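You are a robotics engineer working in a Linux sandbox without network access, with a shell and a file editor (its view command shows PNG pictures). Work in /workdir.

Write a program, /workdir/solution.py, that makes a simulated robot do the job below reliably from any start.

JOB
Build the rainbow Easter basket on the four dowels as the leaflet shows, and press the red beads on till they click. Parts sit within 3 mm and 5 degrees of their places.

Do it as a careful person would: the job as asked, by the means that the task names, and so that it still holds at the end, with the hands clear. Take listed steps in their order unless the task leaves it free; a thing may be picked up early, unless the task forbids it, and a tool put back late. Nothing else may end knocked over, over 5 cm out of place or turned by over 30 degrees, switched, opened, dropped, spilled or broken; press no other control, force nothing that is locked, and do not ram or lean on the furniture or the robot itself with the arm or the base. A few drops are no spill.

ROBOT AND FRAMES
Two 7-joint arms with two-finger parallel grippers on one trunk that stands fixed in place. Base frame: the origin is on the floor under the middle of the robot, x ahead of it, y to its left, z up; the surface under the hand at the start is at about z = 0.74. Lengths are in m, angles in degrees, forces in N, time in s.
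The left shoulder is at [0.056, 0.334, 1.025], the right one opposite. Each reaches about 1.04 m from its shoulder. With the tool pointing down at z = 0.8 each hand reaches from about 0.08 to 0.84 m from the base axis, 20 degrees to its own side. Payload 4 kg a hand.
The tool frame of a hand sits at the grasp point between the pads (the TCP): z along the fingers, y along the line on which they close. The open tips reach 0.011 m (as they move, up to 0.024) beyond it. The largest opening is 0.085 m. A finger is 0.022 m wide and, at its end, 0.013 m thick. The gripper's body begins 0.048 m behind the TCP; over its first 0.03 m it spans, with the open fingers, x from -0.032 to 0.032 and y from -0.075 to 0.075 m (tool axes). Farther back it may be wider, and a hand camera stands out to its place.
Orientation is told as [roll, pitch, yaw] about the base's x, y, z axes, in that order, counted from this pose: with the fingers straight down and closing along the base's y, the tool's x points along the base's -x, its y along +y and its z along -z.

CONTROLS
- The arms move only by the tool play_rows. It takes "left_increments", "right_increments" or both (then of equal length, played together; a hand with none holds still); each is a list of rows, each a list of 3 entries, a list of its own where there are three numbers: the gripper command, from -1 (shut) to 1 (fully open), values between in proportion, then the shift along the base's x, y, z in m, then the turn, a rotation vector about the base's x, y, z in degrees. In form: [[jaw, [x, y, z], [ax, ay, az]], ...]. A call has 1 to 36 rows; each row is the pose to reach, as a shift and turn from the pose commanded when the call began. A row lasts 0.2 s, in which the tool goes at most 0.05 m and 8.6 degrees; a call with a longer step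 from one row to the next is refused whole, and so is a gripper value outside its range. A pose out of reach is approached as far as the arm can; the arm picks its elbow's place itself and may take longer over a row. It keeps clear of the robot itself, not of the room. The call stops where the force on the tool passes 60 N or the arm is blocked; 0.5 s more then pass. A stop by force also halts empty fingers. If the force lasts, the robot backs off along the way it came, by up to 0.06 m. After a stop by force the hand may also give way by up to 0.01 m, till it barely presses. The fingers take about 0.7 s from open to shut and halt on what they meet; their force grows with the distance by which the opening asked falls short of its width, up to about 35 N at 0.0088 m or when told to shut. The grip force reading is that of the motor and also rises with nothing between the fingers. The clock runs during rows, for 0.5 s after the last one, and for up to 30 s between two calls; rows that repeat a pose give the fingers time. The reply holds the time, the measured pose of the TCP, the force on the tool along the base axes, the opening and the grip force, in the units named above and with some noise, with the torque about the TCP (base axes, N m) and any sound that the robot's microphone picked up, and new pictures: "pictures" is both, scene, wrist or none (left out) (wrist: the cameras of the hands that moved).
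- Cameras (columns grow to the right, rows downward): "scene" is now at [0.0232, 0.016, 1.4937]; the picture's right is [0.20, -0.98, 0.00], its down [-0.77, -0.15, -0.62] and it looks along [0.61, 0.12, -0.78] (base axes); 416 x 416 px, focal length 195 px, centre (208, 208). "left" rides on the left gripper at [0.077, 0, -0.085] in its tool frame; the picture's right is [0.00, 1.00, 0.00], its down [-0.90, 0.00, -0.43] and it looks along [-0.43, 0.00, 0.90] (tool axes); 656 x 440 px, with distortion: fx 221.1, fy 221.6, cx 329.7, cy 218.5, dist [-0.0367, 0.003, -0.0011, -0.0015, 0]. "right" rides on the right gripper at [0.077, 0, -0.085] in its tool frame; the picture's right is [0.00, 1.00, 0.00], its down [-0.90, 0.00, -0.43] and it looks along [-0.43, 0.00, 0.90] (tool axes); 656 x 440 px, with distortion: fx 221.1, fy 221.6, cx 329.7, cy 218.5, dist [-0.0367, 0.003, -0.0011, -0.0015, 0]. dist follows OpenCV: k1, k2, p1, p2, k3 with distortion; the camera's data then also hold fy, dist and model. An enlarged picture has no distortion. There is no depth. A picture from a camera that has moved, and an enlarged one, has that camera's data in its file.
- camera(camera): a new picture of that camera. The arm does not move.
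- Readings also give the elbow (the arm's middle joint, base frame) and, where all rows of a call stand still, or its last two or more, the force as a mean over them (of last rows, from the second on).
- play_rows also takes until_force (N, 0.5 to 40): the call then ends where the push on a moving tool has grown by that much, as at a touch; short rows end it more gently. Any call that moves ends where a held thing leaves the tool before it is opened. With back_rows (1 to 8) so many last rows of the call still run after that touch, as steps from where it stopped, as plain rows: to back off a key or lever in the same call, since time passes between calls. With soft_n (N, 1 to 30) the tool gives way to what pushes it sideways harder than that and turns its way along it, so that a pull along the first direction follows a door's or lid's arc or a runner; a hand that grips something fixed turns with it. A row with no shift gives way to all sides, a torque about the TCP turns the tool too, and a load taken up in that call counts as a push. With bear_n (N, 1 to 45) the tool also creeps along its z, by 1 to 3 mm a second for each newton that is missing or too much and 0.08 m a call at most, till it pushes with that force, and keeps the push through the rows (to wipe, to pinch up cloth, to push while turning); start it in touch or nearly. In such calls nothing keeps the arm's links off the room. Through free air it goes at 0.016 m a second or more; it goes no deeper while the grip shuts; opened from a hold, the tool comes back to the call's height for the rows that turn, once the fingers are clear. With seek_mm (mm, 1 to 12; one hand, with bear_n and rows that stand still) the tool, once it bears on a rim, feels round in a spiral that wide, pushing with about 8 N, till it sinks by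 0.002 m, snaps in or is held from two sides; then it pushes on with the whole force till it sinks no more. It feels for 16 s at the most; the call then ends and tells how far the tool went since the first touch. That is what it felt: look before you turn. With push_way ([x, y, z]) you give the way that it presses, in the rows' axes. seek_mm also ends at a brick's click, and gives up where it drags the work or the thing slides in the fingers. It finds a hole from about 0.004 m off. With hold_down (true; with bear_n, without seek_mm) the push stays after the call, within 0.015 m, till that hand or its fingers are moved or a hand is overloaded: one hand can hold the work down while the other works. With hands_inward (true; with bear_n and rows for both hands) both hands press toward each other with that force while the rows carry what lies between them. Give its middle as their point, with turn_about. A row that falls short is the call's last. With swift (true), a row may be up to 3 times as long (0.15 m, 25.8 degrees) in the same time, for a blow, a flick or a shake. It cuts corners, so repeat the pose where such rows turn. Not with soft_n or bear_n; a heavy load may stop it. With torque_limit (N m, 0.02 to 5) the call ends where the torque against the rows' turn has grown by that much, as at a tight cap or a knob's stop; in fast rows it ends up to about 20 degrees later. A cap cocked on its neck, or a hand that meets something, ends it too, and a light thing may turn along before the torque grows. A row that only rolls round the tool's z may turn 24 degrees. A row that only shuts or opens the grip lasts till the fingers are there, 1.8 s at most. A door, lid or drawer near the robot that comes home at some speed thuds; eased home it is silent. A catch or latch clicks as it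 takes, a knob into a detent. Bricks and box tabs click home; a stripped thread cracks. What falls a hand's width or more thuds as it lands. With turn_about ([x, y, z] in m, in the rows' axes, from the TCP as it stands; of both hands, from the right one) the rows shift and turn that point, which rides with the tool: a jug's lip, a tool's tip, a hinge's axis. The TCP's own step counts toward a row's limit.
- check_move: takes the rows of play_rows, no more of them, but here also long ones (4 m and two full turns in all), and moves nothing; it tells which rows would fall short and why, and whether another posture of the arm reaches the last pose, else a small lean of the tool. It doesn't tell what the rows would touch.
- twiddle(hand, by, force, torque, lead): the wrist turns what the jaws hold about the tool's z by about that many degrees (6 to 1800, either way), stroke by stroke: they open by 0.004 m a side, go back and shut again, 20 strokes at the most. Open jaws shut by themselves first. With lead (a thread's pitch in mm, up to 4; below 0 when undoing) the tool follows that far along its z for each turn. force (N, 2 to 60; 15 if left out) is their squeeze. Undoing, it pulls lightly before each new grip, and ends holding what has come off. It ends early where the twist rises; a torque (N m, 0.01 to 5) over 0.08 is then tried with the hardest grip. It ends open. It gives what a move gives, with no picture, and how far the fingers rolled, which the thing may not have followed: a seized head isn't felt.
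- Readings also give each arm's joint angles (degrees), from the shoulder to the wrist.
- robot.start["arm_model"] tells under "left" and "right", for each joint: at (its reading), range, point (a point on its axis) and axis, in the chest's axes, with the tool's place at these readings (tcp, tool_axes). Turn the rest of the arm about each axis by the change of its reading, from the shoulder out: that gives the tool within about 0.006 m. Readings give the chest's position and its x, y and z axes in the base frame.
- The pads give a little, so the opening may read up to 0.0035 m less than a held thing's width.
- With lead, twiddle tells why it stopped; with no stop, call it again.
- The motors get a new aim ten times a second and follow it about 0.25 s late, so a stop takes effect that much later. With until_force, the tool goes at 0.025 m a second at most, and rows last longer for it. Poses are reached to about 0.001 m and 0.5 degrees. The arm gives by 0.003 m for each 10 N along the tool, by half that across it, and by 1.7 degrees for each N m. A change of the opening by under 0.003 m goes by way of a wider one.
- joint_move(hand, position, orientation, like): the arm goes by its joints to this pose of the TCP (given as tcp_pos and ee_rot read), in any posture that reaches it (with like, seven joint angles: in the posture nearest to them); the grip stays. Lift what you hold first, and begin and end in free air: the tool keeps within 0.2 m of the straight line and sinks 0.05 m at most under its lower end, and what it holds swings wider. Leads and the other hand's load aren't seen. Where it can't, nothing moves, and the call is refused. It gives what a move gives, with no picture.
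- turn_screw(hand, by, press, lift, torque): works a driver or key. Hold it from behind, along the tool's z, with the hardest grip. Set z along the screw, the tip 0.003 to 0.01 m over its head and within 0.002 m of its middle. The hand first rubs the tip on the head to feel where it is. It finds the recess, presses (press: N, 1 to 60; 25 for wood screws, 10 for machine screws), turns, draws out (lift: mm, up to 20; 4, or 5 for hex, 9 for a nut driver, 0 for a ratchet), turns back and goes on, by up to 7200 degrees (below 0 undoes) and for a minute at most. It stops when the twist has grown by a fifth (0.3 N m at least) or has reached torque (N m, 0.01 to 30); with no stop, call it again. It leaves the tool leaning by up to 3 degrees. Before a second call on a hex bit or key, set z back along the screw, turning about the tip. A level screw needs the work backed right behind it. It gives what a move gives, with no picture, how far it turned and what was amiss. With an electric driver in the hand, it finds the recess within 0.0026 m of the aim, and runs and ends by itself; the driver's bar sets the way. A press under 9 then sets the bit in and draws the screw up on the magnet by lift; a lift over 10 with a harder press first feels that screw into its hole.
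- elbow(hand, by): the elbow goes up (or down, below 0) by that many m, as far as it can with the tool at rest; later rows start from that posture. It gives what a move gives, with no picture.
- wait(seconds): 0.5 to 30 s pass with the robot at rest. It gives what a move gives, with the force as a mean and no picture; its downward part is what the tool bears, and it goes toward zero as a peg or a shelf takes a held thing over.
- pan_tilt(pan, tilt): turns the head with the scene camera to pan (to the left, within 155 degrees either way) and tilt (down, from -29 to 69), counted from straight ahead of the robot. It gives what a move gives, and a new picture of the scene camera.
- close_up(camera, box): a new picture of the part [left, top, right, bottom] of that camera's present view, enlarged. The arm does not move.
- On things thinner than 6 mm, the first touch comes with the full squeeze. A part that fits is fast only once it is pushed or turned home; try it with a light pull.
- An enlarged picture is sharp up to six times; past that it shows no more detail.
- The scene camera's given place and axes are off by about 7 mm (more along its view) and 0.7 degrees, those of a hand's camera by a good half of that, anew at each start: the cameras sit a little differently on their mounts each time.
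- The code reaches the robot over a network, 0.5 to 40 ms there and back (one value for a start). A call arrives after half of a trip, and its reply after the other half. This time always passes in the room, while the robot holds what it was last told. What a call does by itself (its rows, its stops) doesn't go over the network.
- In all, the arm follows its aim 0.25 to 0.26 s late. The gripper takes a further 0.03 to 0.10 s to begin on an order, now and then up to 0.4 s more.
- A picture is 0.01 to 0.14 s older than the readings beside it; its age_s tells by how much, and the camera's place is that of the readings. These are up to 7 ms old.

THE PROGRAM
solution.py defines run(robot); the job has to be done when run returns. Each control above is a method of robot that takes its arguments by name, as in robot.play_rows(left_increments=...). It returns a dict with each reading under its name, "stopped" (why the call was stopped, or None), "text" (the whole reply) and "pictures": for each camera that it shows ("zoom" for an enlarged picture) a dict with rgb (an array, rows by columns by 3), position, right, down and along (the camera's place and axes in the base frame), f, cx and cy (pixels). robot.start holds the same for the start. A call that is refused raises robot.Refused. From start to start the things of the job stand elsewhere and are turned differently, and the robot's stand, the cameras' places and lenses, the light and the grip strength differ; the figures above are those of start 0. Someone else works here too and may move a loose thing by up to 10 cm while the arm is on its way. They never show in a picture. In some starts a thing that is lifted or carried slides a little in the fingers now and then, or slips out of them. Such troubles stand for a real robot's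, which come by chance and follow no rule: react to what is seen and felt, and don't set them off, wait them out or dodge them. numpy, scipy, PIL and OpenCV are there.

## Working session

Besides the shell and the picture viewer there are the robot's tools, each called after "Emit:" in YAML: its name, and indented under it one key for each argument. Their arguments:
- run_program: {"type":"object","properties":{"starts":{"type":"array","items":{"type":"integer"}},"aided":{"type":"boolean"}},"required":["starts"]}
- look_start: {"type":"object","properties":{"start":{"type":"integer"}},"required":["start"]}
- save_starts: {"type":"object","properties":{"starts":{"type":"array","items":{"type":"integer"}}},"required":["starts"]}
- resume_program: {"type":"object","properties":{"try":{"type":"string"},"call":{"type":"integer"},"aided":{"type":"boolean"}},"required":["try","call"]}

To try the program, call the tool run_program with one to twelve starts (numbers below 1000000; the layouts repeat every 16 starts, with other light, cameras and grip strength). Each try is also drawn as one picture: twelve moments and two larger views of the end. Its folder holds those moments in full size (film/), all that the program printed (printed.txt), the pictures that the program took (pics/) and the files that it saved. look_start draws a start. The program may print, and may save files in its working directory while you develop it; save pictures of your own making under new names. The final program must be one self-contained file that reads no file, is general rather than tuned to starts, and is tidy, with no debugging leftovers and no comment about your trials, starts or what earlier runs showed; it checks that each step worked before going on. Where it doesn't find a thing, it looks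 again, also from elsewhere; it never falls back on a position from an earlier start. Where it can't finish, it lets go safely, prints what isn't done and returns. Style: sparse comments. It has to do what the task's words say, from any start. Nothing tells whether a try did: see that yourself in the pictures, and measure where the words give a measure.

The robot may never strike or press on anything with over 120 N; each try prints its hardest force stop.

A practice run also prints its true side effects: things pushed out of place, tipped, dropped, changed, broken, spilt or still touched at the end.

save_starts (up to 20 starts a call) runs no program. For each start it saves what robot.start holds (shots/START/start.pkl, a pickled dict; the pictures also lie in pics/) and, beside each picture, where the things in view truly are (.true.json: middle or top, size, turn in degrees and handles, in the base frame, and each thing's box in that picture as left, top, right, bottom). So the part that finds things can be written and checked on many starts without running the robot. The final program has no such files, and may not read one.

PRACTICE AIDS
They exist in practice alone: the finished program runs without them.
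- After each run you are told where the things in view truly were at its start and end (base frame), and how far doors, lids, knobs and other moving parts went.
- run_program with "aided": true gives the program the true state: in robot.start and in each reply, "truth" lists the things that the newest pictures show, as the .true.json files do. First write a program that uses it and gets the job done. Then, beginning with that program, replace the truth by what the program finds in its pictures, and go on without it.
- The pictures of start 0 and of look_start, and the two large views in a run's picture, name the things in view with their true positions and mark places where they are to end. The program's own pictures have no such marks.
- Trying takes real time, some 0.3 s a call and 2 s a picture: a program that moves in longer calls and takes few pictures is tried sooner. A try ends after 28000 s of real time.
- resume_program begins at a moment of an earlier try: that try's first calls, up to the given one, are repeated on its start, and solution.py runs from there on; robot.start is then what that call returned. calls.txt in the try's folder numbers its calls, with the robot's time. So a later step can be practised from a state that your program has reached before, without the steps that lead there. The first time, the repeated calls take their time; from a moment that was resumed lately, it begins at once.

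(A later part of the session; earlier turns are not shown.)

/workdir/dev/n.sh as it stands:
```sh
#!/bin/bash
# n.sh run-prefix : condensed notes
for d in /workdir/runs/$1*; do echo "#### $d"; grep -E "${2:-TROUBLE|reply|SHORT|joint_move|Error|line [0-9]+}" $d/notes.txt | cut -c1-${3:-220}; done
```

Emit:
run_program:
  starts: [98,102,107,109,115,116,117,124]

```text
start 98: the program ran to its end; ended at 914 s after 381 calls; force stops 0; side effects: none; picture: runs/017_start98/film.png
truly, at the start (base frame, m): dowel base middle [0.302, 0.075, 0.794], turned -90.0 degrees; basket slat middle [0.299, -0.125, 0.752], turned -90.0 degrees; basket slat middle [0.408, 0.449, 0.752], turned -135.0 degrees; basket slat middle [0.422, -0.263, 0.752], turned -91.0 degrees; basket slat middle [0.498, 0.334, 0.752], turned 84.0 degrees; basket slat middle [0.286, 0.395, 0.752], turned -128.0 degrees; basket slat middle [0.581, -0.005, 0.744], turned -88.0 degrees; basket slat middle [0.407, 0.308, 0.752], turned -78.0 degrees; basket slat middle [0.564, -0.212, 0.751], turned 34.0 degrees; basket slat middle [0.245, -0.125, 0.752], turned -92.0 degrees; basket slat middle [0.195, 0.306, 0.744], turned 92.0 degrees; basket slat middle [0.366, -0.223, 0.752], turned 74.0 degrees; basket slat middle [0.564, 0.298, 0.744], turned -89.0 degrees; basket hoop middle [0.483, 0.038, 0.792], turned -4.0 degrees; wooden bead middle [0.304, 0.297, 0.757], turned -49.0 degrees; wooden bead middle [0.441, 0.17, 0.757], turned 171.0 degrees
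truly, at the end (base frame, m): dowel base middle [0.3, 0.07, 0.794], turned -90.0 degrees; basket slat middle [0.299, -0.125, 0.752], turned -90.0 degrees; basket slat middle [0.326, 0.135, 0.772], turned 122.0 degrees; basket slat middle [0.422, -0.263, 0.752], turned -91.0 degrees; basket slat middle [0.498, 0.334, 0.752], turned 84.0 degrees; basket slat middle [0.286, 0.395, 0.752], turned -128.0 degrees; basket slat middle [0.581, -0.005, 0.744], turned -88.0 degrees; basket slat middle [0.407, 0.308, 0.752], turned -78.0 degrees; basket slat middle [0.565, -0.212, 0.751], turned 34.0 degrees; basket slat middle [0.245, -0.125, 0.752], turned -92.0 degrees; basket slat middle [0.195, 0.306, 0.744], turned 92.0 degrees; basket slat middle [0.366, -0.223, 0.752], turned 74.0 degrees; basket slat middle [0.564, 0.298, 0.744], turned -89.0 degrees; basket hoop middle [0.483, 0.038, 0.792], turned -4.0 degrees; wooden bead middle [0.304, 0.297, 0.757], turned -49.0 degrees; wooden bead middle [0.441, 0.17, 0.757], turned 171.0 degrees
injected purple slat
Trying again: the purple slat slipped out of the fingers.
Stopped: a purple slat could not be fitted. Not fitted: 2 purple slat, 2 blue slat, 2 green slat, 2 yellow slat, 2 orange slat, 2 pink slat, 1 white hoop, 4 red bead.
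time 914 calls 381 troubles 0

start 102: the program ran to its end; ended at 2458 s after 1584 calls; force stops 0; side effects: basket bead1 on the floor; picture: runs/017_start102/film.png
truly, at the start (base frame, m): dowel base middle [0.417, 0.206, 0.794], turned -173.0 degrees; basket slat middle [0.471, -0.027, 0.752], turned -84.0 degrees; basket slat middle [0.411, 0.542, 0.752], turned -176.0 degrees; basket slat middle [0.611, -0.025, 0.752], turned -90.0 degrees; basket slat middle [0.637, 0.52, 0.752], turned 8.0 degrees; basket slat middle [0.395, 0.375, 0.752], turned -92.0 degrees; basket slat middle [0.744, 0.086, 0.744], turned -78.0 degrees; basket slat middle [0.676, 0.325, 0.752], turned -114.0 degrees; basket slat middle [0.662, -0.048, 0.752], turned -92.0 degrees; basket slat middle [0.353, -0.154, 0.75], turned 85.0 degrees; basket slat middle [0.449, 0.375, 0.752], turned -90.0 degrees; basket slat middle [0.536, -0.213, 0.752], turned -156.0 degrees; basket slat middle [0.707, 0.46, 0.752], turned -178.0 degrees; basket hoop middle [0.625, 0.175, 0.792], turned -90.0 degrees; wooden bead middle [0.564, 0.435, 0.757], turned -41.0 degrees; wooden bead middle [0.441, 0.478, 0.757], turned -140.0 degrees
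truly, at the end (base frame, m): dowel base middle [0.42, 0.205, 0.794], turned -173.0 degrees; basket slat middle [0.367, 0.198, 0.772], turned -83.0 degrees; basket slat middle [0.475, 0.212, 0.772], turned 97.0 degrees; basket slat middle [0.427, 0.151, 0.781], turned 7.0 degrees; basket slat middle [0.413, 0.259, 0.781], turned 7.0 degrees; basket slat middle [0.474, 0.212, 0.79], turned 97.0 degrees; basket slat middle [0.366, 0.199, 0.79], turned -83.0 degrees; basket slat middle [0.427, 0.151, 0.799], turned -173.0 degrees; basket slat middle [0.413, 0.259, 0.799], turned 7.0 degrees; basket slat middle [0.366, 0.198, 0.808], turned 97.0 degrees; basket slat middle [0.475, 0.213, 0.808], turned 97.0 degrees; basket slat middle [0.413, 0.259, 0.817], turned -173.0 degrees; basket slat middle [0.428, 0.151, 0.817], turned -173.0 degrees; basket hoop middle [0.421, 0.205, 0.866], turned -83.0 degrees; wooden bead middle [0.468, 0.267, 0.839], turned -141.0 degrees; wooden bead middle [0.666, -0.011, 0.757], turned -17.0 degrees
injected yellow slat
Trying again: the yellow slat slipped out of the fingers.
injected pink slat
Trying again: the pink slat slipped out of the fingers.
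Trying again: the pink slat slipped out of the fingers.
injected white hoop
Trying again: the white hoop slipped out of the fingers.
injected red bead
Trying again: the red bead slipped out of the fingers.
Trying again: the red bead slipped out of the fingers.
injected red bead
Trying again: the red bead slipped out of the fingers.
Trying again: the left hand could not get to [ 0.66 -0.01  0.82].
Trying again: the left hand could not get to [ 0.67 -0.01  0.82].
Trying again: the left hand could not get to [ 0.67 -0.01  0.82].
Trying again: row 1 steps farther than a row can; nothing moved.
Trying again: row 1 steps farther than a row can; nothing moved.
Trying again: row 1 steps farther than a row can; nothing moved.
Trying again: row 1 steps farther than a row can; nothing moved.
Trying again: row 1 steps farther than a row can; nothing moved.
Trying again: row 1 steps farther than a row can; nothing moved.
Stopped: a red bead could not be fitted. Not fitted: 3 red bead.
time 2458 calls 1578 troubles 5

start 107: the program ran to its end; ended at 2743 s after 1612 calls; force stops 0; side effects: none; picture: runs/017_start107/film.png
truly, at the start (base frame, m): dowel base middle [0.352, 0.075, 0.794], turned -90.0 degrees; basket slat middle [0.248, 0.103, 0.744], turned -90.0 degrees; basket slat middle [0.479, 0.475, 0.752], turned 37.0 degrees; basket slat middle [0.511, -0.125, 0.752], turned -90.0 degrees; basket slat middle [0.594, 0.237, 0.752], turned 66.0 degrees; basket slat middle [0.295, 0.275, 0.752], turned -92.0 degrees; basket slat middle [0.457, -0.125, 0.752], turned -92.0 degrees; basket slat middle [0.457, 0.275, 0.752], turned -92.0 degrees; basket slat middle [0.565, -0.125, 0.752], turned -88.0 degrees; basket slat middle [0.328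, -0.144, 0.752], turned 26.0 degrees; basket slat middle [0.366, 0.31, 0.752], turned 118.0 degrees; basket slat middle [0.34, -0.343, 0.752], turned -142.0 degrees; basket slat middle [0.511, 0.275, 0.752], turned -90.0 degrees; basket hoop middle [0.537, 0.058, 0.792], turned -46.0 degrees; wooden bead middle [0.632, 0.333, 0.749], turned -89.0 degrees; wooden bead middle [0.559, 0.367, 0.757], turned -37.0 degrees
truly, at the end (base frame, m): dowel base middle [0.354, 0.076, 0.794], turned -90.0 degrees; basket slat middle [0.299, 0.077, 0.772], turned -90.0 degrees; basket slat middle [0.408, 0.076, 0.772], turned -90.0 degrees; basket slat middle [0.354, 0.131, 0.781], turned 0.0 degrees; basket slat middle [0.354, 0.022, 0.781], turned 0.0 degrees; basket slat middle [0.299, 0.076, 0.79], turned -90.0 degrees; basket slat middle [0.409, 0.077, 0.79], turned -89.0 degrees; basket slat middle [0.353, 0.13, 0.799], turned 0.0 degrees; basket slat middle [0.355, 0.021, 0.799], turned -179.0 degrees; basket slat middle [0.409, 0.076, 0.808], turned 91.0 degrees; basket slat middle [0.299, 0.076, 0.808], turned 90.0 degrees; basket slat middle [0.355, 0.021, 0.817], turned -180.0 degrees; basket slat middle [0.354, 0.131, 0.817], turned 0.0 degrees; basket hoop middle [0.354, 0.076, 0.866], turned -90.0 degrees; wooden bead middle [0.389, 0.094, 0.776], turned -106.0 degrees; wooden bead middle [0.299, 0.131, 0.839], turned 157.0 degrees
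injected blue slat
Trying again: the blue slat slipped out of the fingers.
Trying again: the blue slat has moved.
injected green slat
Trying again: the green slat slipped out of the fingers.
Trying again: the green slat slipped out of the fingers.
injected green slat
Trying again: the green slat slipped out of the fingers.
Trying again: the left hand could not get to [0.31 0.1  0.85].
injected yellow slat
Trying again: the yellow slat slipped out of the fingers.
injected orange slat
Trying again: the orange slat slipped out of the fingers.
injected white hoop
Trying again: the white hoop slipped out of the fingers.
injected red bead
Trying again: the red bead slipped out of the fingers.
injected red bead
Trying again: the red bead slipped out of the fingers.
Trying again: no hand can get at the red bead.
Trying again: no hand can get at the red bead.
Trying again: no hand can get at the red bead.
Trying again: no hand can get at the red bead.
Trying again: no hand can get at the red bead.
Trying again: no hand can get at the red bead.
dev stop
time 2743 calls 1612 troubles 9

start 109: the program ran to its end; ended at 3159 s after 2104 calls; force stops 0; side effects: basket bead3 on the floor; picture: runs/017_start109/film.png
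truly, at the start (base frame, m): dowel base middle [0.367, 0.045, 0.794], turned -173.0 degrees; basket slat middle [0.551, -0.308, 0.752], turned -169.0 degrees; basket slat middle [0.45, 0.305, 0.752], turned 100.0 degrees; basket slat middle [0.683, -0.126, 0.744], turned -107.0 degrees; basket slat middle [0.483, 0.105, 0.752], turned -92.0 degrees; basket slat middle [0.345, 0.275, 0.752], turned -92.0 degrees; basket slat middle [0.363, -0.289, 0.752], turned 119.0 degrees; basket slat middle [0.507, 0.275, 0.752], turned -92.0 degrees; basket slat middle [0.538, -0.096, 0.752], turned 50.0 degrees; basket slat middle [0.345, -0.125, 0.752], turned -92.0 degrees; basket slat middle [0.386, 0.272, 0.752], turned 95.0 degrees; basket slat middle [0.453, -0.125, 0.752], turned -88.0 degrees; basket slat middle [0.613, 0.409, 0.752], turned -3.0 degrees; basket hoop middle [0.618, 0.095, 0.789], turned -97.0 degrees; wooden bead middle [0.347, 0.444, 0.757], turned 68.0 degrees; wooden bead middle [0.67, 0.299, 0.749], turned -76.0 degrees
truly, at the end (base frame, m): dowel base middle [0.37, 0.04, 0.794], turned -170.0 degrees; basket slat middle [0.316, 0.031, 0.772], turned -80.0 degrees; basket slat middle [0.424, 0.049, 0.772], turned 100.0 degrees; basket slat middle [0.38, -0.015, 0.781], turned -170.0 degrees; basket slat middle [0.361, 0.094, 0.781], turned -170.0 degrees; basket slat middle [0.425, 0.049, 0.79], turned -80.0 degrees; basket slat middle [0.316, 0.03, 0.79], turned -80.0 degrees; basket slat middle [0.36, 0.093, 0.799], turned 10.0 degrees; basket slat middle [0.379, -0.015, 0.799], turned 10.0 degrees; basket slat middle [0.316, 0.03, 0.808], turned -80.0 degrees; basket slat middle [0.424, 0.049, 0.808], turned 100.0 degrees; basket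 slat middle [0.38, -0.015, 0.817], turned 10.0 degrees; basket slat middle [0.361, 0.093, 0.817], turned 10.0 degrees; basket hoop middle [0.37, 0.039, 0.866], turned -80.0 degrees; wooden bead middle [0.325, -0.024, 0.839], turned -19.0 degrees; wooden bead middle [0.433, -0.005, 0.839], turned 120.0 degrees
injected blue slat
Trying again: the blue slat slipped out of the fingers.
injected blue slat
Trying again: the blue slat slipped out of the fingers.
injected yellow slat
Trying again: the yellow slat slipped out of the fingers.
injected pink slat
Trying again: the pink slat slipped out of the fingers.
injected white hoop
Trying again: the white hoop slipped out of the fingers.
Trying again: the red bead does not go on its dowels.
Trying again: the left hand could not get to [ 0.32 -0.02  0.87].
injected red bead
Trying again: the red bead slipped out of the fingers.
injected red bead
Trying again: the red bead slipped out of the fingers.
Trying again: the red bead does not go on its dowels.
injected red bead
Trying again: the red bead slipped out of the fingers.
Trying again: no red bead is to be seen.
Trying again: no red bead is to be seen.
Trying again: no red bead is to be seen.
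Trying again: no red bead is to be seen.
Trying again: no red bead is to be seen.
Trying again: no red bead is to be seen.
dev stop
time 3159 calls 2104 troubles 9

start 115: the program ran to its end; ended at 1842 s after 1195 calls; force stops 0; side effects: none; picture: runs/017_start115/film.png
truly, at the start (base frame, m): dowel base middle [0.348, 0.039, 0.794], turned -164.0 degrees; basket slat middle [0.362, -0.139, 0.752], turned -90.0 degrees; basket slat middle [0.426, 0.277, 0.752], turned 94.0 degrees; basket slat middle [0.409, -0.324, 0.752], turned 4.0 degrees; basket slat middle [0.596, 0.271, 0.752], turned -112.0 degrees; basket slat middle [0.294, 0.226, 0.752], turned 91.0 degrees; basket slat middle [0.47, -0.139, 0.752], turned -92.0 degrees; basket slat middle [0.361, 0.431, 0.752], turned 138.0 degrees; basket slat middle [0.596, -0.173, 0.752], turned -74.0 degrees; basket slat middle [0.292, -0.232, 0.752], turned 79.0 degrees; basket slat middle [0.364, 0.261, 0.752], turned -90.0 degrees; basket slat middle [0.416, -0.139, 0.752], turned -88.0 degrees; basket slat middle [0.526, 0.26, 0.752], turned -90.0 degrees; basket hoop middle [0.57, 0.048, 0.792], turned -177.0 degrees; wooden bead middle [0.243, 0.398, 0.749], turned 67.0 degrees; wooden bead middle [0.499, 0.409, 0.757], turned -4.0 degrees
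truly, at the end (base frame, m): dowel base middle [0.348, 0.042, 0.794], turned -163.0 degrees; basket slat middle [0.296, 0.027, 0.772], turned -73.0 degrees; basket slat middle [0.4, 0.057, 0.772], turned 107.0 degrees; basket slat middle [0.364, -0.01, 0.781], turned 17.0 degrees; basket slat middle [0.332, 0.095, 0.781], turned -163.0 degrees; basket slat middle [0.4, 0.058, 0.79], turned 107.0 degrees; basket slat middle [0.295, 0.027, 0.79], turned -73.0 degrees; basket slat middle [0.332, 0.095, 0.799], turned -163.0 degrees; basket slat middle [0.363, -0.01, 0.799], turned -163.0 degrees; basket slat middle [0.401, 0.057, 0.808], turned 107.0 degrees; basket slat middle [0.295, 0.027, 0.808], turned -73.0 degrees; basket slat middle [0.363, -0.01, 0.817], turned -163.0 degrees; basket slat middle [0.332, 0.094, 0.817], turned 16.0 degrees; basket hoop middle [0.348, 0.042, 0.866], turned -73.0 degrees; wooden bead middle [0.28, 0.079, 0.839], turned 145.0 degrees; wooden bead middle [0.385, 0.11, 0.839], turned -94.0 degrees
injected green slat
Trying again: the green slat slipped out of the fingers.
injected orange slat
Trying again: the orange slat slipped out of the fingers.
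Trying again: the left hand could not get to [0.29 0.03 0.87].
injected white hoop
Trying again: the white hoop slipped out of the fingers.
Trying again: the red bead has moved.
injected red bead
Trying again: the red bead slipped out of the fingers.
Trying again: the red bead does not go on its dowels.
injected red bead
Trying again: the red bead slipped out of the fingers.
time 1842 calls 1195 troubles 3

start 116: the program ran to its end; ended at 1675 s after 1068 calls; force stops 0; side effects: none; picture: runs/017_start116/film.png
truly, at the start (base frame, m): dowel base middle [0.425, 0.062, 0.794], turned 82.0 degrees; basket slat middle [0.698, -0.068, 0.752], turned 140.0 degrees; basket slat middle [0.606, 0.407, 0.752], turned -174.0 degrees; basket slat middle [0.57, -0.296, 0.752], turned -76.0 degrees; basket slat middle [0.667, 0.295, 0.752], turned 73.0 degrees; basket slat middle [0.398, 0.313, 0.752], turned -95.0 degrees; basket slat middle [0.557, -0.125, 0.752], turned -92.0 degrees; basket slat middle [0.409, 0.415, 0.752], turned -8.0 degrees; basket slat middle [0.693, -0.21, 0.752], turned 112.0 degrees; basket slat middle [0.419, -0.114, 0.752], turned -92.0 degrees; basket slat middle [0.598, 0.466, 0.752], turned -15.0 degrees; basket slat middle [0.434, -0.351, 0.751], turned -16.0 degrees; basket slat middle [0.611, 0.275, 0.752], turned -90.0 degrees; basket hoop middle [0.624, 0.103, 0.792], turned 105.0 degrees; wooden bead middle [0.47, 0.197, 0.757], turned -25.0 degrees; wooden bead middle [0.457, 0.471, 0.757], turned 180.0 degrees
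truly, at the end (base frame, m): dowel base middle [0.424, 0.064, 0.794], turned 84.0 degrees; basket slat middle [0.479, 0.059, 0.772], turned -96.0 degrees; basket slat middle [0.371, 0.07, 0.772], turned 84.0 degrees; basket slat middle [0.419, 0.009, 0.781], turned -6.0 degrees; basket slat middle [0.43, 0.118, 0.781], turned -6.0 degrees; basket slat middle [0.37, 0.069, 0.79], turned 84.0 degrees; basket slat middle [0.479, 0.058, 0.79], turned -96.0 degrees; basket slat middle [0.43, 0.118, 0.799], turned -6.0 degrees; basket slat middle [0.419, 0.01, 0.799], turned 174.0 degrees; basket slat middle [0.479, 0.059, 0.808], turned -96.0 degrees; basket slat middle [0.37, 0.069, 0.808], turned -96.0 degrees; basket slat middle [0.419, 0.009, 0.817], turned -6.0 degrees; basket slat middle [0.43, 0.119, 0.817], turned -6.0 degrees; basket hoop middle [0.424, 0.064, 0.866], turned 84.0 degrees; wooden bead middle [0.485, 0.113, 0.839], turned 4.0 degrees; wooden bead middle [0.376, 0.125, 0.839], turned 96.0 degrees
injected purple slat
Trying again: the purple slat slipped out of the fingers.
injected blue slat
Trying again: the blue slat slipped out of the fingers.
injected orange slat
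Trying again: the orange slat slipped out of the fingers.
injected pink slat
Trying again: the pink slat slipped out of the fingers.
injected white hoop
Trying again: the white hoop slipped out of the fingers.
injected red bead
Trying again: the red bead slipped out of the fingers.
injected red bead
Trying again: the red bead slipped out of the fingers.
time 1675 calls 1068 troubles 0

start 117: the program ran to its end; ended at 2473 s after 1455 calls; force stops 0; side effects: none; picture: runs/017_start117/film.png
truly, at the start (base frame, m): dowel base middle [0.402, 0.125, 0.794], turned -90.0 degrees; basket slat middle [0.399, -0.075, 0.752], turned -90.0 degrees; basket slat middle [0.562, 0.471, 0.752], turned 139.0 degrees; basket slat middle [0.561, -0.075, 0.752], turned -90.0 degrees; basket slat middle [0.691, 0.246, 0.744], turned -73.0 degrees; basket slat middle [0.469, 0.284, 0.752], turned 76.0 degrees; basket slat middle [0.335, -0.276, 0.752], turned -72.0 degrees; basket slat middle [0.449, 0.543, 0.752], turned 89.0 degrees; basket slat middle [0.489, -0.281, 0.752], turned -1.0 degrees; basket slat middle [0.345, -0.075, 0.752], turned -92.0 degrees; basket slat middle [0.399, 0.325, 0.752], turned -90.0 degrees; basket slat middle [0.501, -0.035, 0.752], turned -107.0 degrees; basket slat middle [0.561, 0.325, 0.752], turned -90.0 degrees; basket hoop middle [0.575, 0.125, 0.792], turned -90.0 degrees; wooden bead middle [0.421, 0.432, 0.757], turned -166.0 degrees; wooden bead middle [0.294, 0.384, 0.749], turned -102.0 degrees
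truly, at the end (base frame, m): dowel base middle [0.386, 0.079, 0.794], turned -90.0 degrees; basket slat middle [0.441, 0.08, 0.772], turned -90.0 degrees; basket slat middle [0.331, 0.079, 0.772], turned 90.0 degrees; basket slat middle [0.386, 0.024, 0.781], turned 1.0 degrees; basket slat middle [0.386, 0.134, 0.781], turned 0.0 degrees; basket slat middle [0.331, 0.078, 0.79], turned -89.0 degrees; basket slat middle [0.44, 0.079, 0.79], turned 91.0 degrees; basket slat middle [0.387, 0.024, 0.799], turned 1.0 degrees; basket slat middle [0.385, 0.134, 0.799], turned 1.0 degrees; basket slat middle [0.441, 0.079, 0.808], turned -89.0 degrees; basket slat middle [0.331, 0.078, 0.808], turned -89.0 degrees; basket slat middle [0.385, 0.134, 0.817], turned 0.0 degrees; basket slat middle [0.386, 0.024, 0.817], turned 0.0 degrees; basket hoop middle [0.386, 0.08, 0.866], turned -90.0 degrees; wooden bead middle [0.44, 0.135, 0.839], turned 88.0 degrees; wooden bead middle [0.331, 0.024, 0.839], turned -157.0 degrees
injected purple slat
Trying again: the purple slat slipped out of the fingers.
injected purple slat
Trying again: the purple slat slipped out of the fingers.
injected green slat
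Trying again: the green slat slipped out of the fingers.
Trying again: no hand can get at the green slat.
injected green slat
Trying again: the green slat slipped out of the fingers.
injected yellow slat
Trying again: the yellow slat slipped out of the fingers.
Trying again: the orange slat slipped out of the fingers.
injected pink slat
Trying again: the pink slat slipped out of the fingers.
injected pink slat
Trying again: the pink slat slipped out of the fingers.
injected white hoop
Trying again: the white hoop slipped out of the fingers.
injected red bead
Trying again: the red bead slipped out of the fingers.
Trying again: the red bead slipped out of the fingers.
time 2473 calls 1455 troubles 3

start 124: the program ran to its end; ended at 1470 s after 886 calls; force stops 1, the hardest at 60 N; side effects: none; picture: runs/017_start124/film.png
truly, at the start (base frame, m): dowel base middle [0.528, 0.06, 0.794], turned 174.0 degrees; basket slat middle [0.404, 0.044, 0.749], turned -90.0 degrees; basket slat middle [0.553, 0.275, 0.752], turned -88.0 degrees; basket slat middle [0.661, -0.125, 0.752], turned -90.0 degrees; basket slat middle [0.715, 0.275, 0.752], turned -88.0 degrees; basket slat middle [0.495, 0.501, 0.749], turned 0.0 degrees; basket slat middle [0.581, -0.108, 0.752], turned 46.0 degrees; basket slat middle [0.601, 0.304, 0.752], turned -93.0 degrees; basket slat middle [0.736, -0.189, 0.752], turned -53.0 degrees; basket slat middle [0.436, -0.176, 0.752], turned 98.0 degrees; basket slat middle [0.407, 0.256, 0.752], turned -74.0 degrees; basket slat middle [0.568, -0.281, 0.752], turned 51.0 degrees; basket slat middle [0.674, 0.417, 0.752], turned 89.0 degrees; basket hoop middle [0.719, 0.092, 0.792], turned -159.0 degrees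; wooden bead middle [0.605, 0.453, 0.757], turned -149.0 degrees; wooden bead middle [0.786, 0.267, 0.749], turned 72.0 degrees
truly, at the end (base frame, m): dowel base middle [0.527, 0.059, 0.794], turned 173.0 degrees; basket slat middle [0.582, 0.052, 0.772], turned -97.0 degrees; basket slat middle [0.473, 0.066, 0.772], turned -97.0 degrees; basket slat middle [0.521, 0.004, 0.781], turned 173.0 degrees; basket slat middle [0.534, 0.113, 0.781], turned -7.0 degrees; basket slat middle [0.473, 0.066, 0.79], turned -97.0 degrees; basket slat middle [0.582, 0.052, 0.79], turned 83.0 degrees; basket slat middle [0.534, 0.114, 0.799], turned 173.0 degrees; basket slat middle [0.521, 0.005, 0.799], turned -7.0 degrees; basket slat middle [0.582, 0.053, 0.808], turned 83.0 degrees; basket slat middle [0.472, 0.065, 0.808], turned -97.0 degrees; basket slat middle [0.52, 0.004, 0.817], turned -7.0 degrees; basket slat middle [0.534, 0.113, 0.817], turned -7.0 degrees; basket hoop middle [0.604, 0.077, 0.824], turned -99.0 degrees; wooden bead middle [0.605, 0.453, 0.757], turned -149.0 degrees; wooden bead middle [0.493, -0.093, 0.757], turned -26.0 degrees
Trying again: the fingers missed the purple slat.
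injected white hoop
Trying again: the white hoop slipped out of the fingers.
Stopped: a white hoop could not be fitted. Not fitted: 1 white hoop, 4 red bead.
time 1470 calls 886 troubles 1
```

```bash
cd /workdir; nf(){ grep -vE "^\[[0-9]+ [0-9]+s\]    fit" runs/$1/notes.txt | awk -F'[][ ]' -v a=$2 -v b=$3 '$2>=a && $2<=b' | cut -c1-${4:-200}; }; nf 017_start98 80 220; echo; nf 017_start124 560 720 | tail -40
```

```text
[83 137s] joint_move [-47.9, 16.7, -3.1, 90.6, 1.2, 72.8, 89.5]
[110 185s] survey 16 parts leaflet [0.6225 0.1028 0.74  ] 26.6s pu[ 0.298 -0.125] bl[ 0.422 -0.263] bl[0.496 0.333] gr[ 0.58  -0.007] gr[0.286 0.395] ye[ 0.566 -0.211] ye[0.406 0.309] or[ 0.244 -0.125
[126 220s] hunt False purple slat [0.4099 0.3699 0.7947] y44.9 rp[-0.2  0.2] 7.3s
[141 252s]    reply: left hand out of reach, approached as far as the arm can: row 7 (row 7: joint 1 at its end (1 is at the shoulder); short by 0.011 m and 3.0 degrees)
[142 253s]    reply: left hand out of reach, approached as far as the arm can: row 1 (row 1: joint 1 at its end (1 is at the shoulder); short by 0.011 m and 3.0 degrees)
[142 253s] travel SHORT goal [0.3329 0.0151 0.9774] lean[ 0. -0.] tw103 str0.497 left at [0.3379 0.0244 0.9789] F[0.3 0.  0.9] w0.0853 j[ 175.4  -42.7   94.3   99.5   42.5   79.1 -139.4]
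[144 254s] hunt True purple slat [0.3188 0.1321 0.7721] y-53.6 rp[0.3 0. ] 4.1s
[144 254s] ====== purple 0
[144 254s] grasp purple slat [0.3188 0.1321 0.7721] y-53.6 rp[0.3 0. ] left direct=False lean[10.  7.] off-0.051 bite3.5 room14 span0.0180 tw-12 14.9s
[150 279s] grasp purple slat [0.3186 0.132  0.772 ] y-53.6 rp[1.4 0.2] left direct=False lean[-13.   8.] off0.012 bite3.5 room14 span0.0197 tw-33 17.2s
[155 302s] shift left at [0.3165 0.1471 0.7954] F[-0.5 -0.1  0.9] w0.0337 by [-0.0016 -0.0027 -0.0116]
[158 306s] pick False left at [0.316  0.146  0.8369] F[-0.5  0.1 -0.2] w0.0188 hold z 0.0257 planned 0.0197
[158 306s] free_spot [ 0.4129 -0.0892  0.7791] lean[-4. -4.] 2.3s
[159 311s]    reply: left hand out of reach, approached as far as the arm can: row 10 (row 10: joint 1 at its end (1 is at the shoulder); short by 0.027 m and 2.0 degrees)
[159 311s] travel SHORT goal [ 0.4129 -0.0892  0.7941] lean[-4. -4.] tw4 str0.528 left at [ 0.4046 -0.0018  0.8908] F[ 0.3  0.2 -0.2] w0.0188 j[175.4 -62.5  91.1 100.6  63.9  77.2 -45.3]
[164 319s] lay_down left at [0.3206 0.1556 0.8352] F[ 0.1  0.3 -0.1] w0.0304
[164 319s] ====== purple 0
[164 319s] grasp NONE purple slat [0.3196 0.131  0.7525] y-53.6 rp[ 0. -0.] 9.4s
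[170 334s] grasp purple slat [0.3193 0.132  0.7712] y-54.5 rp[-0.4  0.9] left direct=False lean[-7. 12.] off0.025 bite3.5 room14 span0.0196 tw-31 19.7s
[176 361s] shift left at [0.3085 0.1543 0.7899] F[-1.1 -0.3  0.1] w0.0336 by [-0.0028 -0.0017 -0.013 ]
[179 364s] pick True left at [0.3078 0.1529 0.8337] F[ 0.2 -0.4  0.4] w0.018 hold z 0.0187 planned 0.0188
[179 364s] free_spot [ 0.4055 -0.0818  0.7732] lean[0. 0.] 2.2s
[180 369s]    reply: left hand out of reach, approached as far as the arm can: row 9 (row 9: joint 1 at its end (1 is at the shoulder); short by 0.014 m and 1.0 degrees)
[180 369s] travel SHORT goal [ 0.4055 -0.0818  0.7882] lean[0. 0.] tw5 str0.548 left at [0.3895 0.0197 0.8873] F[-0.8 -0.9  0.5] w0.018 j[175.4 -61.8  93.4  99.   57.9  79.8 -42.3]
[185 377s] lay_down left at [0.3168 0.159  0.8299] F[-0.1 -0.7 -0.3] w0.0287
[185 377s] ====== purple 0
[185 377s] grasp NONE purple slat [0.3187 0.1314 0.7525] y-54.7 rp[ 0. -0.] 8.6s
[191 391s] grasp purple slat [0.3202 0.1313 0.7712] y-55.3 rp[-0.3  0.9] left direct=False lean[-7. 12.] off0.025 bite3.5 room14 span0.0196 tw-31 19.1s
[198 419s] shift left at [0.3097 0.155  0.7897] F[ 0.3 -0.5  0. ] w0.0341 by [-0.0029 -0.0017 -0.0136]
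[201 422s] pick True left at [0.3099 0.155  0.8338] F[ 0.2 -0.7  0.3] w0.0195 hold z 0.0187 planned 0.0187
[201 422s] free_spot [ 0.4055 -0.0818  0.7733] lean[0. 0.] 2.3s
[202 427s]    reply: left hand out of reach, approached as far as the arm can: row 9 (row 9: joint 1 at its end (1 is at the shoulder); short by 0.014 m and 1.0 degrees)
[202 427s] travel SHORT goal [ 0.4055 -0.0818  0.7883] lean[0. 0.] tw5 str0.548 left at [0.3887 0.02   0.8878] F[ 0.4 -0.5 -0.6] w0.0195 j[175.4 -62.   92.8  99.4  58.4  80.2 -42.8]
[207 435s] lay_down left at [0.3184 0.1594 0.8291] F[-0.5  0.  -0.4] w0.0308
[207 435s] ====== purple 0
[207 435s] grasp NONE purple slat [0.3198 0.1309 0.7525] y-55.7 rp[ 0. -0.] 10.5s
[213 451s] grasp purple slat [0.3204 0.1304 0.7706] y-55.5 rp[-0.8  1.1] left direct=False lean[-7. 12.] off0.040 bite3.5 room14 span0.0196 tw-33 19.1s
[219 478s] shift left at [0.303  0.166  0.7903] F[ 0.3 -0.9  0.1] w0.0336 by [-0.0028 -0.0016 -0.013 ]

[567 864s] survey 4 parts leaflet [0.8489 0.0462 0.74  ] 7.8s re[ 0.493 -0.094] re[0.605 0.452] re[ 0.423 -0.292] re[0.785 0.266]
[582 890s] hunt True white hoop [0.5814 0.0845 0.7939] y78.8 rp[41.9  0. ] 7.6s
[582 890s] ====== white 12
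[582 890s] grasp NONE white hoop [0.5814 0.0845 0.7939] y78.8 rp[41.9  0. ] 0.1s
[589 904s] grasp NONE white hoop [0.5815 0.0842 0.7938] y78.9 rp[42.1  0.2] 0.1s
[589 904s] drag white hoop left at [0.5815 0.0842 0.906 ] lean[ 0. -0.] way [ 0.0188 -0.0164  0.    ] 0.4s
[592 912s] shift left at [0.5817 0.0836 0.9024] F[-0.1 -0.9 -0.1] w0.0 by [ 0.     0.    -0.014]
[593 914s] shift left at [0.6013 0.067  0.8966] F[-0.4  1.4  3. ] w0.0 by [ 0.0188 -0.0164  0.    ]
[594 915s] ====== white 12
[594 915s] grasp NONE white hoop [0.6004 0.0678 0.7938] y78.9 rp[42.1  0.2] 0.2s
[615 940s] hunt True white hoop [0.5819 0.0828 0.7939] y78.8 rp[42.   0.1] 7.9s
[615 940s] grasp NONE white hoop [0.5819 0.0828 0.7939] y78.8 rp[42.   0.1] 0.2s
[615 940s] drag white hoop left at [0.5819 0.0828 0.906 ] lean[ 0. -0.] way [ 0.0188 -0.0165  0.    ] 0.5s
[619 958s] shift left at [0.5817 0.0824 0.9018] F[ 0.  -1.  -0.2] w0.0 by [ 0.     0.    -0.014]
[620 960s] shift left at [0.6014 0.0667 0.8963] F[-0.5  0.7  4.1] w0.0 by [ 0.0188 -0.0165  0.    ]
[621 961s] ====== white 12
[621 961s] grasp NONE white hoop [0.6007 0.0664 0.7939] y78.8 rp[42.   0.1] 0.2s
[642 988s] hunt True white hoop [0.5811 0.0828 0.7938] y79.0 rp[42.   0.2] 7.3s
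[642 988s] grasp NONE white hoop [0.5811 0.0828 0.7938] y79.0 rp[42.   0.2] 0.2s
[642 988s] drag white hoop left at [0.5811 0.0828 0.9059] lean[ 0. -0.] way [ 0.0189 -0.0164  0.    ] 0.5s
[645 1001s] shift left at [0.5815 0.0826 0.9024] F[-0.2  0.   0.4] w0.0004 by [ 0.     0.    -0.014]
[646 1004s] shift left at [0.6004 0.0664 0.8959] F[-0.4  0.8  2.6] w0.0004 by [ 0.0189 -0.0164  0.    ]
[647 1005s] ====== white 12
[647 1005s] grasp NONE white hoop [0.6    0.0664 0.7938] y79.0 rp[42.   0.2] 0.3s
[669 1034s] hunt True white hoop [0.5813 0.0818 0.7939] y79.0 rp[42.1  0.1] 7.6s
[669 1034s] grasp NONE white hoop [0.5813 0.0818 0.7939] y79.0 rp[42.1  0.1] 0.2s
[669 1034s] drag white hoop right at [0.5813 0.0818 0.906 ] lean[ 0. -0.] way [ 0.0189 -0.0164  0.    ] 0.5s
[675 1062s] shift right at [0.5815 0.0811 0.9019] F[-0.5  0.1 -0.2] w0.0 by [ 0.     0.    -0.014]
[676 1064s] shift right at [0.6017 0.0649 0.896 ] F[1.2 1.2 2.8] w0.0 by [ 0.0189 -0.0164  0.    ]
[677 1065s] ====== white 12
[677 1065s] grasp NONE white hoop [0.6002 0.0654 0.7939] y79.0 rp[42.1  0.1] 0.2s
[700 1102s] hunt True white hoop [0.5818 0.0802 0.7938] y79.0 rp[42.1  0.1] 7.7s
[700 1102s] grasp NONE white hoop [0.5818 0.0802 0.7938] y79.0 rp[42.1  0.1] 0.2s
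[700 1102s] drag white hoop right at [0.5818 0.0802 0.9059] lean[ 0. -0.] way [ 0.0245 -0.0048  0.    ] 0.5s
[706 1127s] shift right at [0.5819 0.0808 0.9023] F[-0.3 -0.7  0. ] w0.0 by [ 0.     0.    -0.014]
[707 1129s] shift right at [0.6067 0.076  0.8973] F[-1.4 -0.7  5. ] w0.0 by [ 0.0245 -0.0048  0.    ]
[708 1130s] ====== white 12
[708 1130s] grasp NONE white hoop [0.6064 0.0754 0.7938] y79.0 rp[42.1  0.1] 0.3s
```

```bash
cd /workdir; cat > dev/nf.sh <<'E'
#!/bin/bash
grep -vE "${5:-^\[[0-9]+ [0-9]+s\]    fit}" /workdir/runs/$1/notes.txt | awk -F'[][ ]' -v a=$2 -v b=$3 '$2>=a && $2<=b' | cut -c1-${4:-200}
E
chmod +x dev/nf.sh; dev/n.sh 017 "reply|SHORT|TROUBLE in (seat|reach|pick|insp|check)" 190 | grep -v "snap" | awk '!/start98/{print}' | sed 's/out of reach, approached as far as the arm can/OOR/' | grep -vE "^\[(1[4-9][0-9]|[23][0-9][0-9]) [0-9]+s\].*(joint 1|175.4|SHORT goal \[ 0.4)" | head -90
```

```text
#### /workdir/runs/017_start102
[432 650s]    reply: heard: thud
[466 701s]    reply: heard: thud | stopped in row 12 (left hand): the held thing left the tool
[711 1079s]    reply: heard: thud | stopped in row 15 (left hand): the held thing left the tool
[892 1350s]    reply: heard: thud, thud
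[893 1351s]    reply: heard: thud
[963 1464s]    reply: left hand OOR: row 13 (row 13: joint 1 at its end (1 is at the shoulder); short by 0.017 m and 8.0 degrees)
[963 1464s] travel SHORT goal [0.6582 0.0728 0.877 ] lean[ 0. -0.] tw-7 str0.676 left at [0.6325 0.0896 0.8905] F[-0.3  0.3  0.5] w0.085 j[175.3 -69.8  98.   60.1  68.5  92.9 -40.9]
[966 1466s]    reply: left hand OOR: row 1 (row 1: joint 1 at its end (1 is at the shoulder); short by 0.031 m and 5.0 degrees)
[966 1466s] travel SHORT goal [ 0.6132 -0.0052  0.877 ] lean[ 0. -0.] tw1 str0.672 left at [0.6317 0.0884 0.8898] F[-0.1  0.9 -0.5] w0.085 j[175.2 -71.2  95.   60.6  71.2  94.3 -41.5]
[969 1470s]    reply: left hand OOR: row 1 (row 1: joint 1 at its end (1 is at the shoulder); short by 0.033 m and 5.0 degrees)
[969 1470s] travel SHORT goal [ 0.6602 -0.0081  0.8191] lean[-3. -5.] tw-1 str0.670 left at [0.6331 0.0879 0.8904] F[ 0.  -0.9 -0.2] w0.0356 j[175.4 -71.2  95.1  60.   71.2  94.4 -41.3]
[969 1470s] TROUBLE in reach the left hand could not get to [ 0.66 -0.01  0.82]
[971 1471s]    reply: left hand OOR: row 1 (row 1: joint 1 at its end (1 is at the shoulder); short by 0.005 m and 0.0 degrees)
[972 1472s]    reply: left hand OOR: row 1 (row 1: joint 1 at its end (1 is at the shoulder); short by 0.011 m and 0.0 degrees)
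[1040 1586s]    reply: left hand OOR: row 8 (row 8: joint 1 at its end (1 is at the shoulder); short by 0.009 m and 3.0 degrees)
[1040 1586s] travel SHORT goal [0.6001 0.0435 0.877 ] lean[ 0. -0.] tw43 str0.638 left at [0.5828 0.065  0.8917] F[ 0.6 -0.1 -0.1] w0.0851 j[175.6 -69.   95.4  69.7  68.8  92.7 -89.6]
[1043 1588s]    reply: left hand OOR: row 1 (row 1: joint 1 at its end (1 is at the shoulder); short by 0.037 m and 3.0 degrees)
[1043 1588s] travel SHORT goal [ 0.6234 -0.0434  0.877 ] lean[ 0. -0.] tw49 str0.700 left at [0.5828 0.0651 0.8915] F[ 0.  -0.3  0.2] w0.0851 j[175.6 -69.   95.4  69.7  68.8  92.7 -89.6]
[1046 1592s]    reply: left hand OOR: row 1 (row 1: joint 1 at its end (1 is at the shoulder); short by 0.037 m and 2.0 degrees)
[1046 1592s] travel SHORT goal [ 0.6661 -0.0116  0.8183] lean[ 0. -0.] tw60 str0.709 left at [0.5844 0.0645 0.8917] F[ 0.2  0.1 -0.6] w0.0357 j[175.4 -69.   95.3  69.7  68.8  92.3 -90. ]
[1046 1592s] TROUBLE in reach the left hand could not get to [ 0.67 -0.01  0.82]
[1048 1593s]    reply: left hand OOR: row 2 (row 2: joint 1 at its end (1 is at the shoulder); short by 0.013 m and 0.0 degrees)
[1049 1594s]    reply: left hand OOR: row 1 (row 1: joint 1 at its end (1 is at the shoulder); short by 0.018 m and 0.0 degrees)
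[1117 1711s]    reply: left hand OOR: row 15 (row 15: joint 1 at its end (1 is at the shoulder); short by 0.008 m and 4.0 degrees)
[1117 1711s] travel SHORT goal [0.715  0.0579 0.8781] lean[-1. -3.] tw-52 str0.717 left at [0.6476 0.0899 0.9051] F[-0.3 -0.2  0.1] w0.0852 j[175.4 -70.2  94.7  58.3  72.   94.2 -21.8]
[1120 1713s]    reply: left hand OOR: row 1 (row 1: joint 1 at its end (1 is at the shoulder); short by 0.011 m and 7.0 degrees)
[1120 1713s] travel SHORT goal [0.6341 0.0321 0.877 ] lean[ 0. -0.] tw-47 str0.672 left at [0.6488 0.0902 0.9054] F[0.6 0.5 0.3] w0.0852 j[175.5 -70.2  94.8  58.   72.   94.2 -21.5]
[1123 1717s]    reply: left hand OOR: row 1 (row 1: joint 1 at its end (1 is at the shoulder); short by 0.012 m and 7.0 degrees)
[1123 1717s] travel SHORT goal [ 0.6661 -0.0112  0.8183] lean[ 0. -0.] tw-60 str0.709 left at [0.6499 0.0893 0.9056] F[-0.2  0.9  0.4] w0.035 j[175.4 -70.3  94.6  57.9  72.   94.  -20.6]
[1123 1717s] TROUBLE in reach the left hand could not get to [ 0.67 -0.01  0.82]
[1125 1719s]    reply: left hand OOR: row 2 (row 2: joint 1 at its end (1 is at the shoulder); short by 0.013 m and 1.0 degrees)
[1126 1719s]    reply: left hand OOR: row 1 (row 1: joint 1 at its end (1 is at the shoulder); short by 0.027 m and 0.0 degrees)
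[1194 1833s]    reply: left hand OOR: row 5 (row 5: joint 1 at its end (1 is at the shoulder); short by 0.035 m and 1.0 degrees)
[1194 1833s] travel SHORT goal [ 0.5858 -0.0412  0.877 ] lean[ 0. -0.] tw110 str0.669 left at [0.5488 0.0547 0.9191] F[-0.1 -0.6 -0.3] w0.0856 j[ 175.3  -67.9   89.6   74.3   69.    96.  -14
[1197 1835s]    reply: left hand OOR: row 1 (row 1: joint 1 at its end (1 is at the shoulder); short by 0.032 m and 1.0 degrees)
[1197 1835s] travel SHORT goal [ 0.6634 -0.0585  0.8795] lean[-3. -4.] tw108 str0.715 left at [0.549  0.0536 0.9194] F[ 0.3 -0.4 -0.3] w0.0856 j[ 175.4  -66.6   91.8   74.2   67.3   94.5 -14
[1200 1837s]    reply: left hand OOR: row 1 (row 1: joint 1 at its end (1 is at the shoulder); short by 0.003 m and 4.0 degrees)
[1201 1838s]    reply: left hand OOR: row 1 (row 1: joint 1 at its end (1 is at the shoulder); short by 0.023 m and 0.0 degrees)
[1269 1950s]    reply: left hand OOR: row 5 (row 5: joint 1 at its end (1 is at the shoulder); short by 0.037 m and 1.0 degrees)
[1269 1950s] travel SHORT goal [ 0.5859 -0.0413  0.877 ] lean[ 0. -0.] tw110 str0.669 left at [0.5488 0.0551 0.9187] F[0.7 0.4 0.2] w0.0856 j[ 175.4  -65.5   94.    73.8   65.3   93.3 -146.4
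[1272 1952s]    reply: left hand OOR: row 1 (row 1: joint 1 at its end (1 is at the shoulder); short by 0.031 m and 1.0 degrees)
[1272 1952s] travel SHORT goal [ 0.6636 -0.0586  0.8795] lean[-3. -4.] tw108 str0.715 left at [0.5496 0.0557 0.9179] F[ 0.2  0.1 -1.3] w0.0856 j[ 175.4  -65.5   94.2   73.7   65.4   93.3 -14
[1275 1954s]    reply: left hand OOR: row 1 (row 1: joint 1 at its end (1 is at the shoulder); short by 0.003 m and 4.0 degrees)
[1276 1955s]    reply: left hand OOR: row 2 (row 2: joint 1 at its end (1 is at the shoulder); short by 0.035 m and 0.0 degrees)
[1344 2071s]    reply: left hand OOR: row 5 (row 5: joint 1 at its end (1 is at the shoulder); short by 0.037 m and 1.0 degrees)
[1344 2071s] travel SHORT goal [ 0.5858 -0.0412  0.877 ] lean[ 0. -0.] tw110 str0.669 left at [0.5462 0.0556 0.9191] F[0.5 1.  0.1] w0.0856 j[ 175.2  -64.1   95.8   74.6   63.7   91.7 -146.3
[1347 2073s]    reply: left hand OOR: row 1 (row 1: joint 1 at its end (1 is at the shoulder); short by 0.032 m and 1.0 degrees)
[1347 2073s] travel SHORT goal [ 0.6634 -0.0585  0.8795] lean[-3. -4.] tw108 str0.715 left at [0.5472 0.0548 0.9193] F[-0.8  0.7 -0.3] w0.0856 j[ 175.4  -65.    94.4   74.3   64.9   92.8 -14
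[1350 2075s]    reply: left hand OOR: row 1 (row 1: joint 1 at its end (1 is at the shoulder); short by 0.004 m and 4.0 degrees)
[1351 2076s]    reply: left hand OOR: row 1 (row 1: joint 1 at its end (1 is at the shoulder); short by 0.011 m and 1.0 degrees)
[1419 2196s]    reply: left hand OOR: row 5 (row 5: joint 1 at its end (1 is at the shoulder); short by 0.035 m and 1.0 degrees)
[1419 2196s] travel SHORT goal [ 0.5858 -0.0412  0.877 ] lean[ 0. -0.] tw110 str0.669 left at [0.5478 0.0537 0.9189] F[-0.4 -0.9 -0.9] w0.0856 j[ 175.5  -66.4   92.5   73.9   66.5   94.3 -14
[1422 2198s]    reply: left hand OOR: row 1 (row 1: joint 1 at its end (1 is at the shoulder); short by 0.032 m and 1.0 degrees)
[1422 2198s] travel SHORT goal [ 0.6635 -0.0586  0.8795] lean[-3. -4.] tw108 str0.715 left at [0.5488 0.0532 0.9188] F[-0.4  0.4  0.1] w0.0856 j[ 175.2  -67.3   90.8   74.1   67.8   95.  -14
[1425 2200s]    reply: left hand OOR: row 2 (row 2: joint 1 at its end (1 is at the shoulder); short by 0.006 m and 7.0 degrees)
[1426 2201s]    reply: left hand OOR: row 1 (row 1: joint 1 at its end (1 is at the shoulder); short by 0.006 m and 0.0 degrees)
[1494 2317s]    reply: left hand OOR: row 5 (row 5: joint 1 at its end (1 is at the shoulder); short by 0.036 m and 1.0 degrees)
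[1494 2317s] travel SHORT goal [ 0.5858 -0.0412  0.877 ] lean[ 0. -0.] tw110 str0.669 left at [0.5469 0.0546 0.9195] F[-0.4 -0.5  0.8] w0.0856 j[ 175.3  -66.6   91.9   74.    66.7   94.7 -14
[1497 2318s]    reply: left hand OOR: row 1 (row 1: joint 1 at its end (1 is at the shoulder); short by 0.032 m and 1.0 degrees)
[1497 2318s] travel SHORT goal [ 0.6635 -0.0586  0.8795] lean[-3. -4.] tw108 str0.715 left at [0.5479 0.054  0.9195] F[-0.4 -0.2  1. ] w0.0856 j[ 175.4  -67.3   90.8   73.8   67.7   95.5 -14
[1500 2321s]    reply: left hand OOR: row 2 (row 2: joint 1 at its end (1 is at the shoulder); short by 0.008 m and 8.0 degrees)
[1501 2322s]    reply: left hand OOR: row 1 (row 1: joint 1 at its end (1 is at the shoulder); short by 0.012 m and 0.0 degrees)
[1569 2441s]    reply: left hand OOR: row 5 (row 5: joint 1 at its end (1 is at the shoulder); short by 0.034 m and 1.0 degrees)
[1569 2441s] travel SHORT goal [ 0.5857 -0.0413  0.877 ] lean[ 0. -0.] tw110 str0.669 left at [0.5476 0.0536 0.9177] F[-0.2  0.7  0.7] w0.0856 j[ 175.5  -64.6   95.5   74.2   64.2   92.  -14
[1572 2442s]    reply: left hand OOR: row 1 (row 1: joint 1 at its end (1 is at the shoulder); short by 0.032 m and 1.0 degrees)
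[1572 2442s] travel SHORT goal [ 0.6633 -0.0586  0.8795] lean[-3. -4.] tw108 str0.715 left at [0.5484 0.053  0.9182] F[-0.5 -0.3  0.1] w0.0856 j[ 175.2  -65.2   94.3   74.4   65.    92.2 -14
[1575 2445s]    reply: left hand OOR: row 1 (row 1: joint 1 at its end (1 is at the shoulder); short by 0.003 m and 4.0 degrees)
[1576 2445s]    reply: left hand OOR: row 1 (row 1: joint 1 at its end (1 is at the shoulder); short by 0.019 m and 0.0 degrees)
#### /workdir/runs/017_start107
[169 291s]    reply: heard: thud
[234 382s] TROUBLE in pick the blue slat has moved
[337 593s]    reply: stopped in row 9 (left hand): the held thing left the tool
[521 937s]    reply: left hand OOR: row 2 (row 2: joint 1 at its end (1 is at the shoulder); short by 0.005 m and 1.0 degrees)
[521 937s] travel SHORT goal [0.311  0.0964 0.8517] lean[ 9. -0.] tw-44 str0.405 left at [0.3117 0.1006 0.8868] F[-0.4  0.2  0. ] w0.0324 j[175.5 -50.2  96.  116.1  53.2  77.7 -10.5]
[521 937s] TROUBLE in reach the left hand could not get to [0.31 0.1  0.85]
[791 1370s]    reply: heard: thud
[940 1567s]    reply: heard: thud
[1007 1655s]    reply: heard: thud
[1102 1808s]    reply: heard: thud
[1171 1918s]    reply: left hand OOR: row 5 (row 5: joint 1 at its end (1 is at the shoulder); short by 0.025 m and 8.0 degrees)
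[1171 1918s] travel SHORT goal [0.2794 0.0777 0.9293] lean[ 18. -13.] tw-20 str0.429 left at [0.4051 0.0572 0.9598] F[-0.1 -0.1  0. ] w0.0851 j[175.5 -52.1  90.9  96.5  56.4  90.4  31.1]
#### /workdir/runs/017_start109
[312 477s]    reply: heard: thud
[973 1445s] TROUBLE in seat the red bead does not go on its dowels
[1019 1511s]    reply: left hand OOR: row 18 (row 18: joint 1 at its end (1 is at the shoulder); short by 0.01 m and 2.0 degrees)
[1019 1511s] travel SHORT goal [ 0.3244 -0.0248  0.8748] lean[ 0. -0.] tw-27 str0.476 left at [0.3686 0.0289 0.9613] F[ 0.7 -0.4 -0.4] w0.0205 j[175.3 -47.6  93.9  98.5  48.4  80.9 -24.8]
[1019 1511s] TROUBLE in reach the left hand could not get to [ 0.32 -0.02  0.87]
[1020 1517s]    reply: left hand OOR: row 4 (row 4: joint 1 at its end (1 is at the shoulder); short by 0.008 m and 3.0 degrees)
[1020 1517s] travel SHORT goal [0.523  0.0437 0.7886] lean[ 0. -0.] tw32 str0.555 left at [0.4305 0.0308 0.96  ] F[-0.4  0.3 -0.6] w0.0205 j[175.3 -56.5  89.8  89.7  56.6  89.9 -45.9]
```

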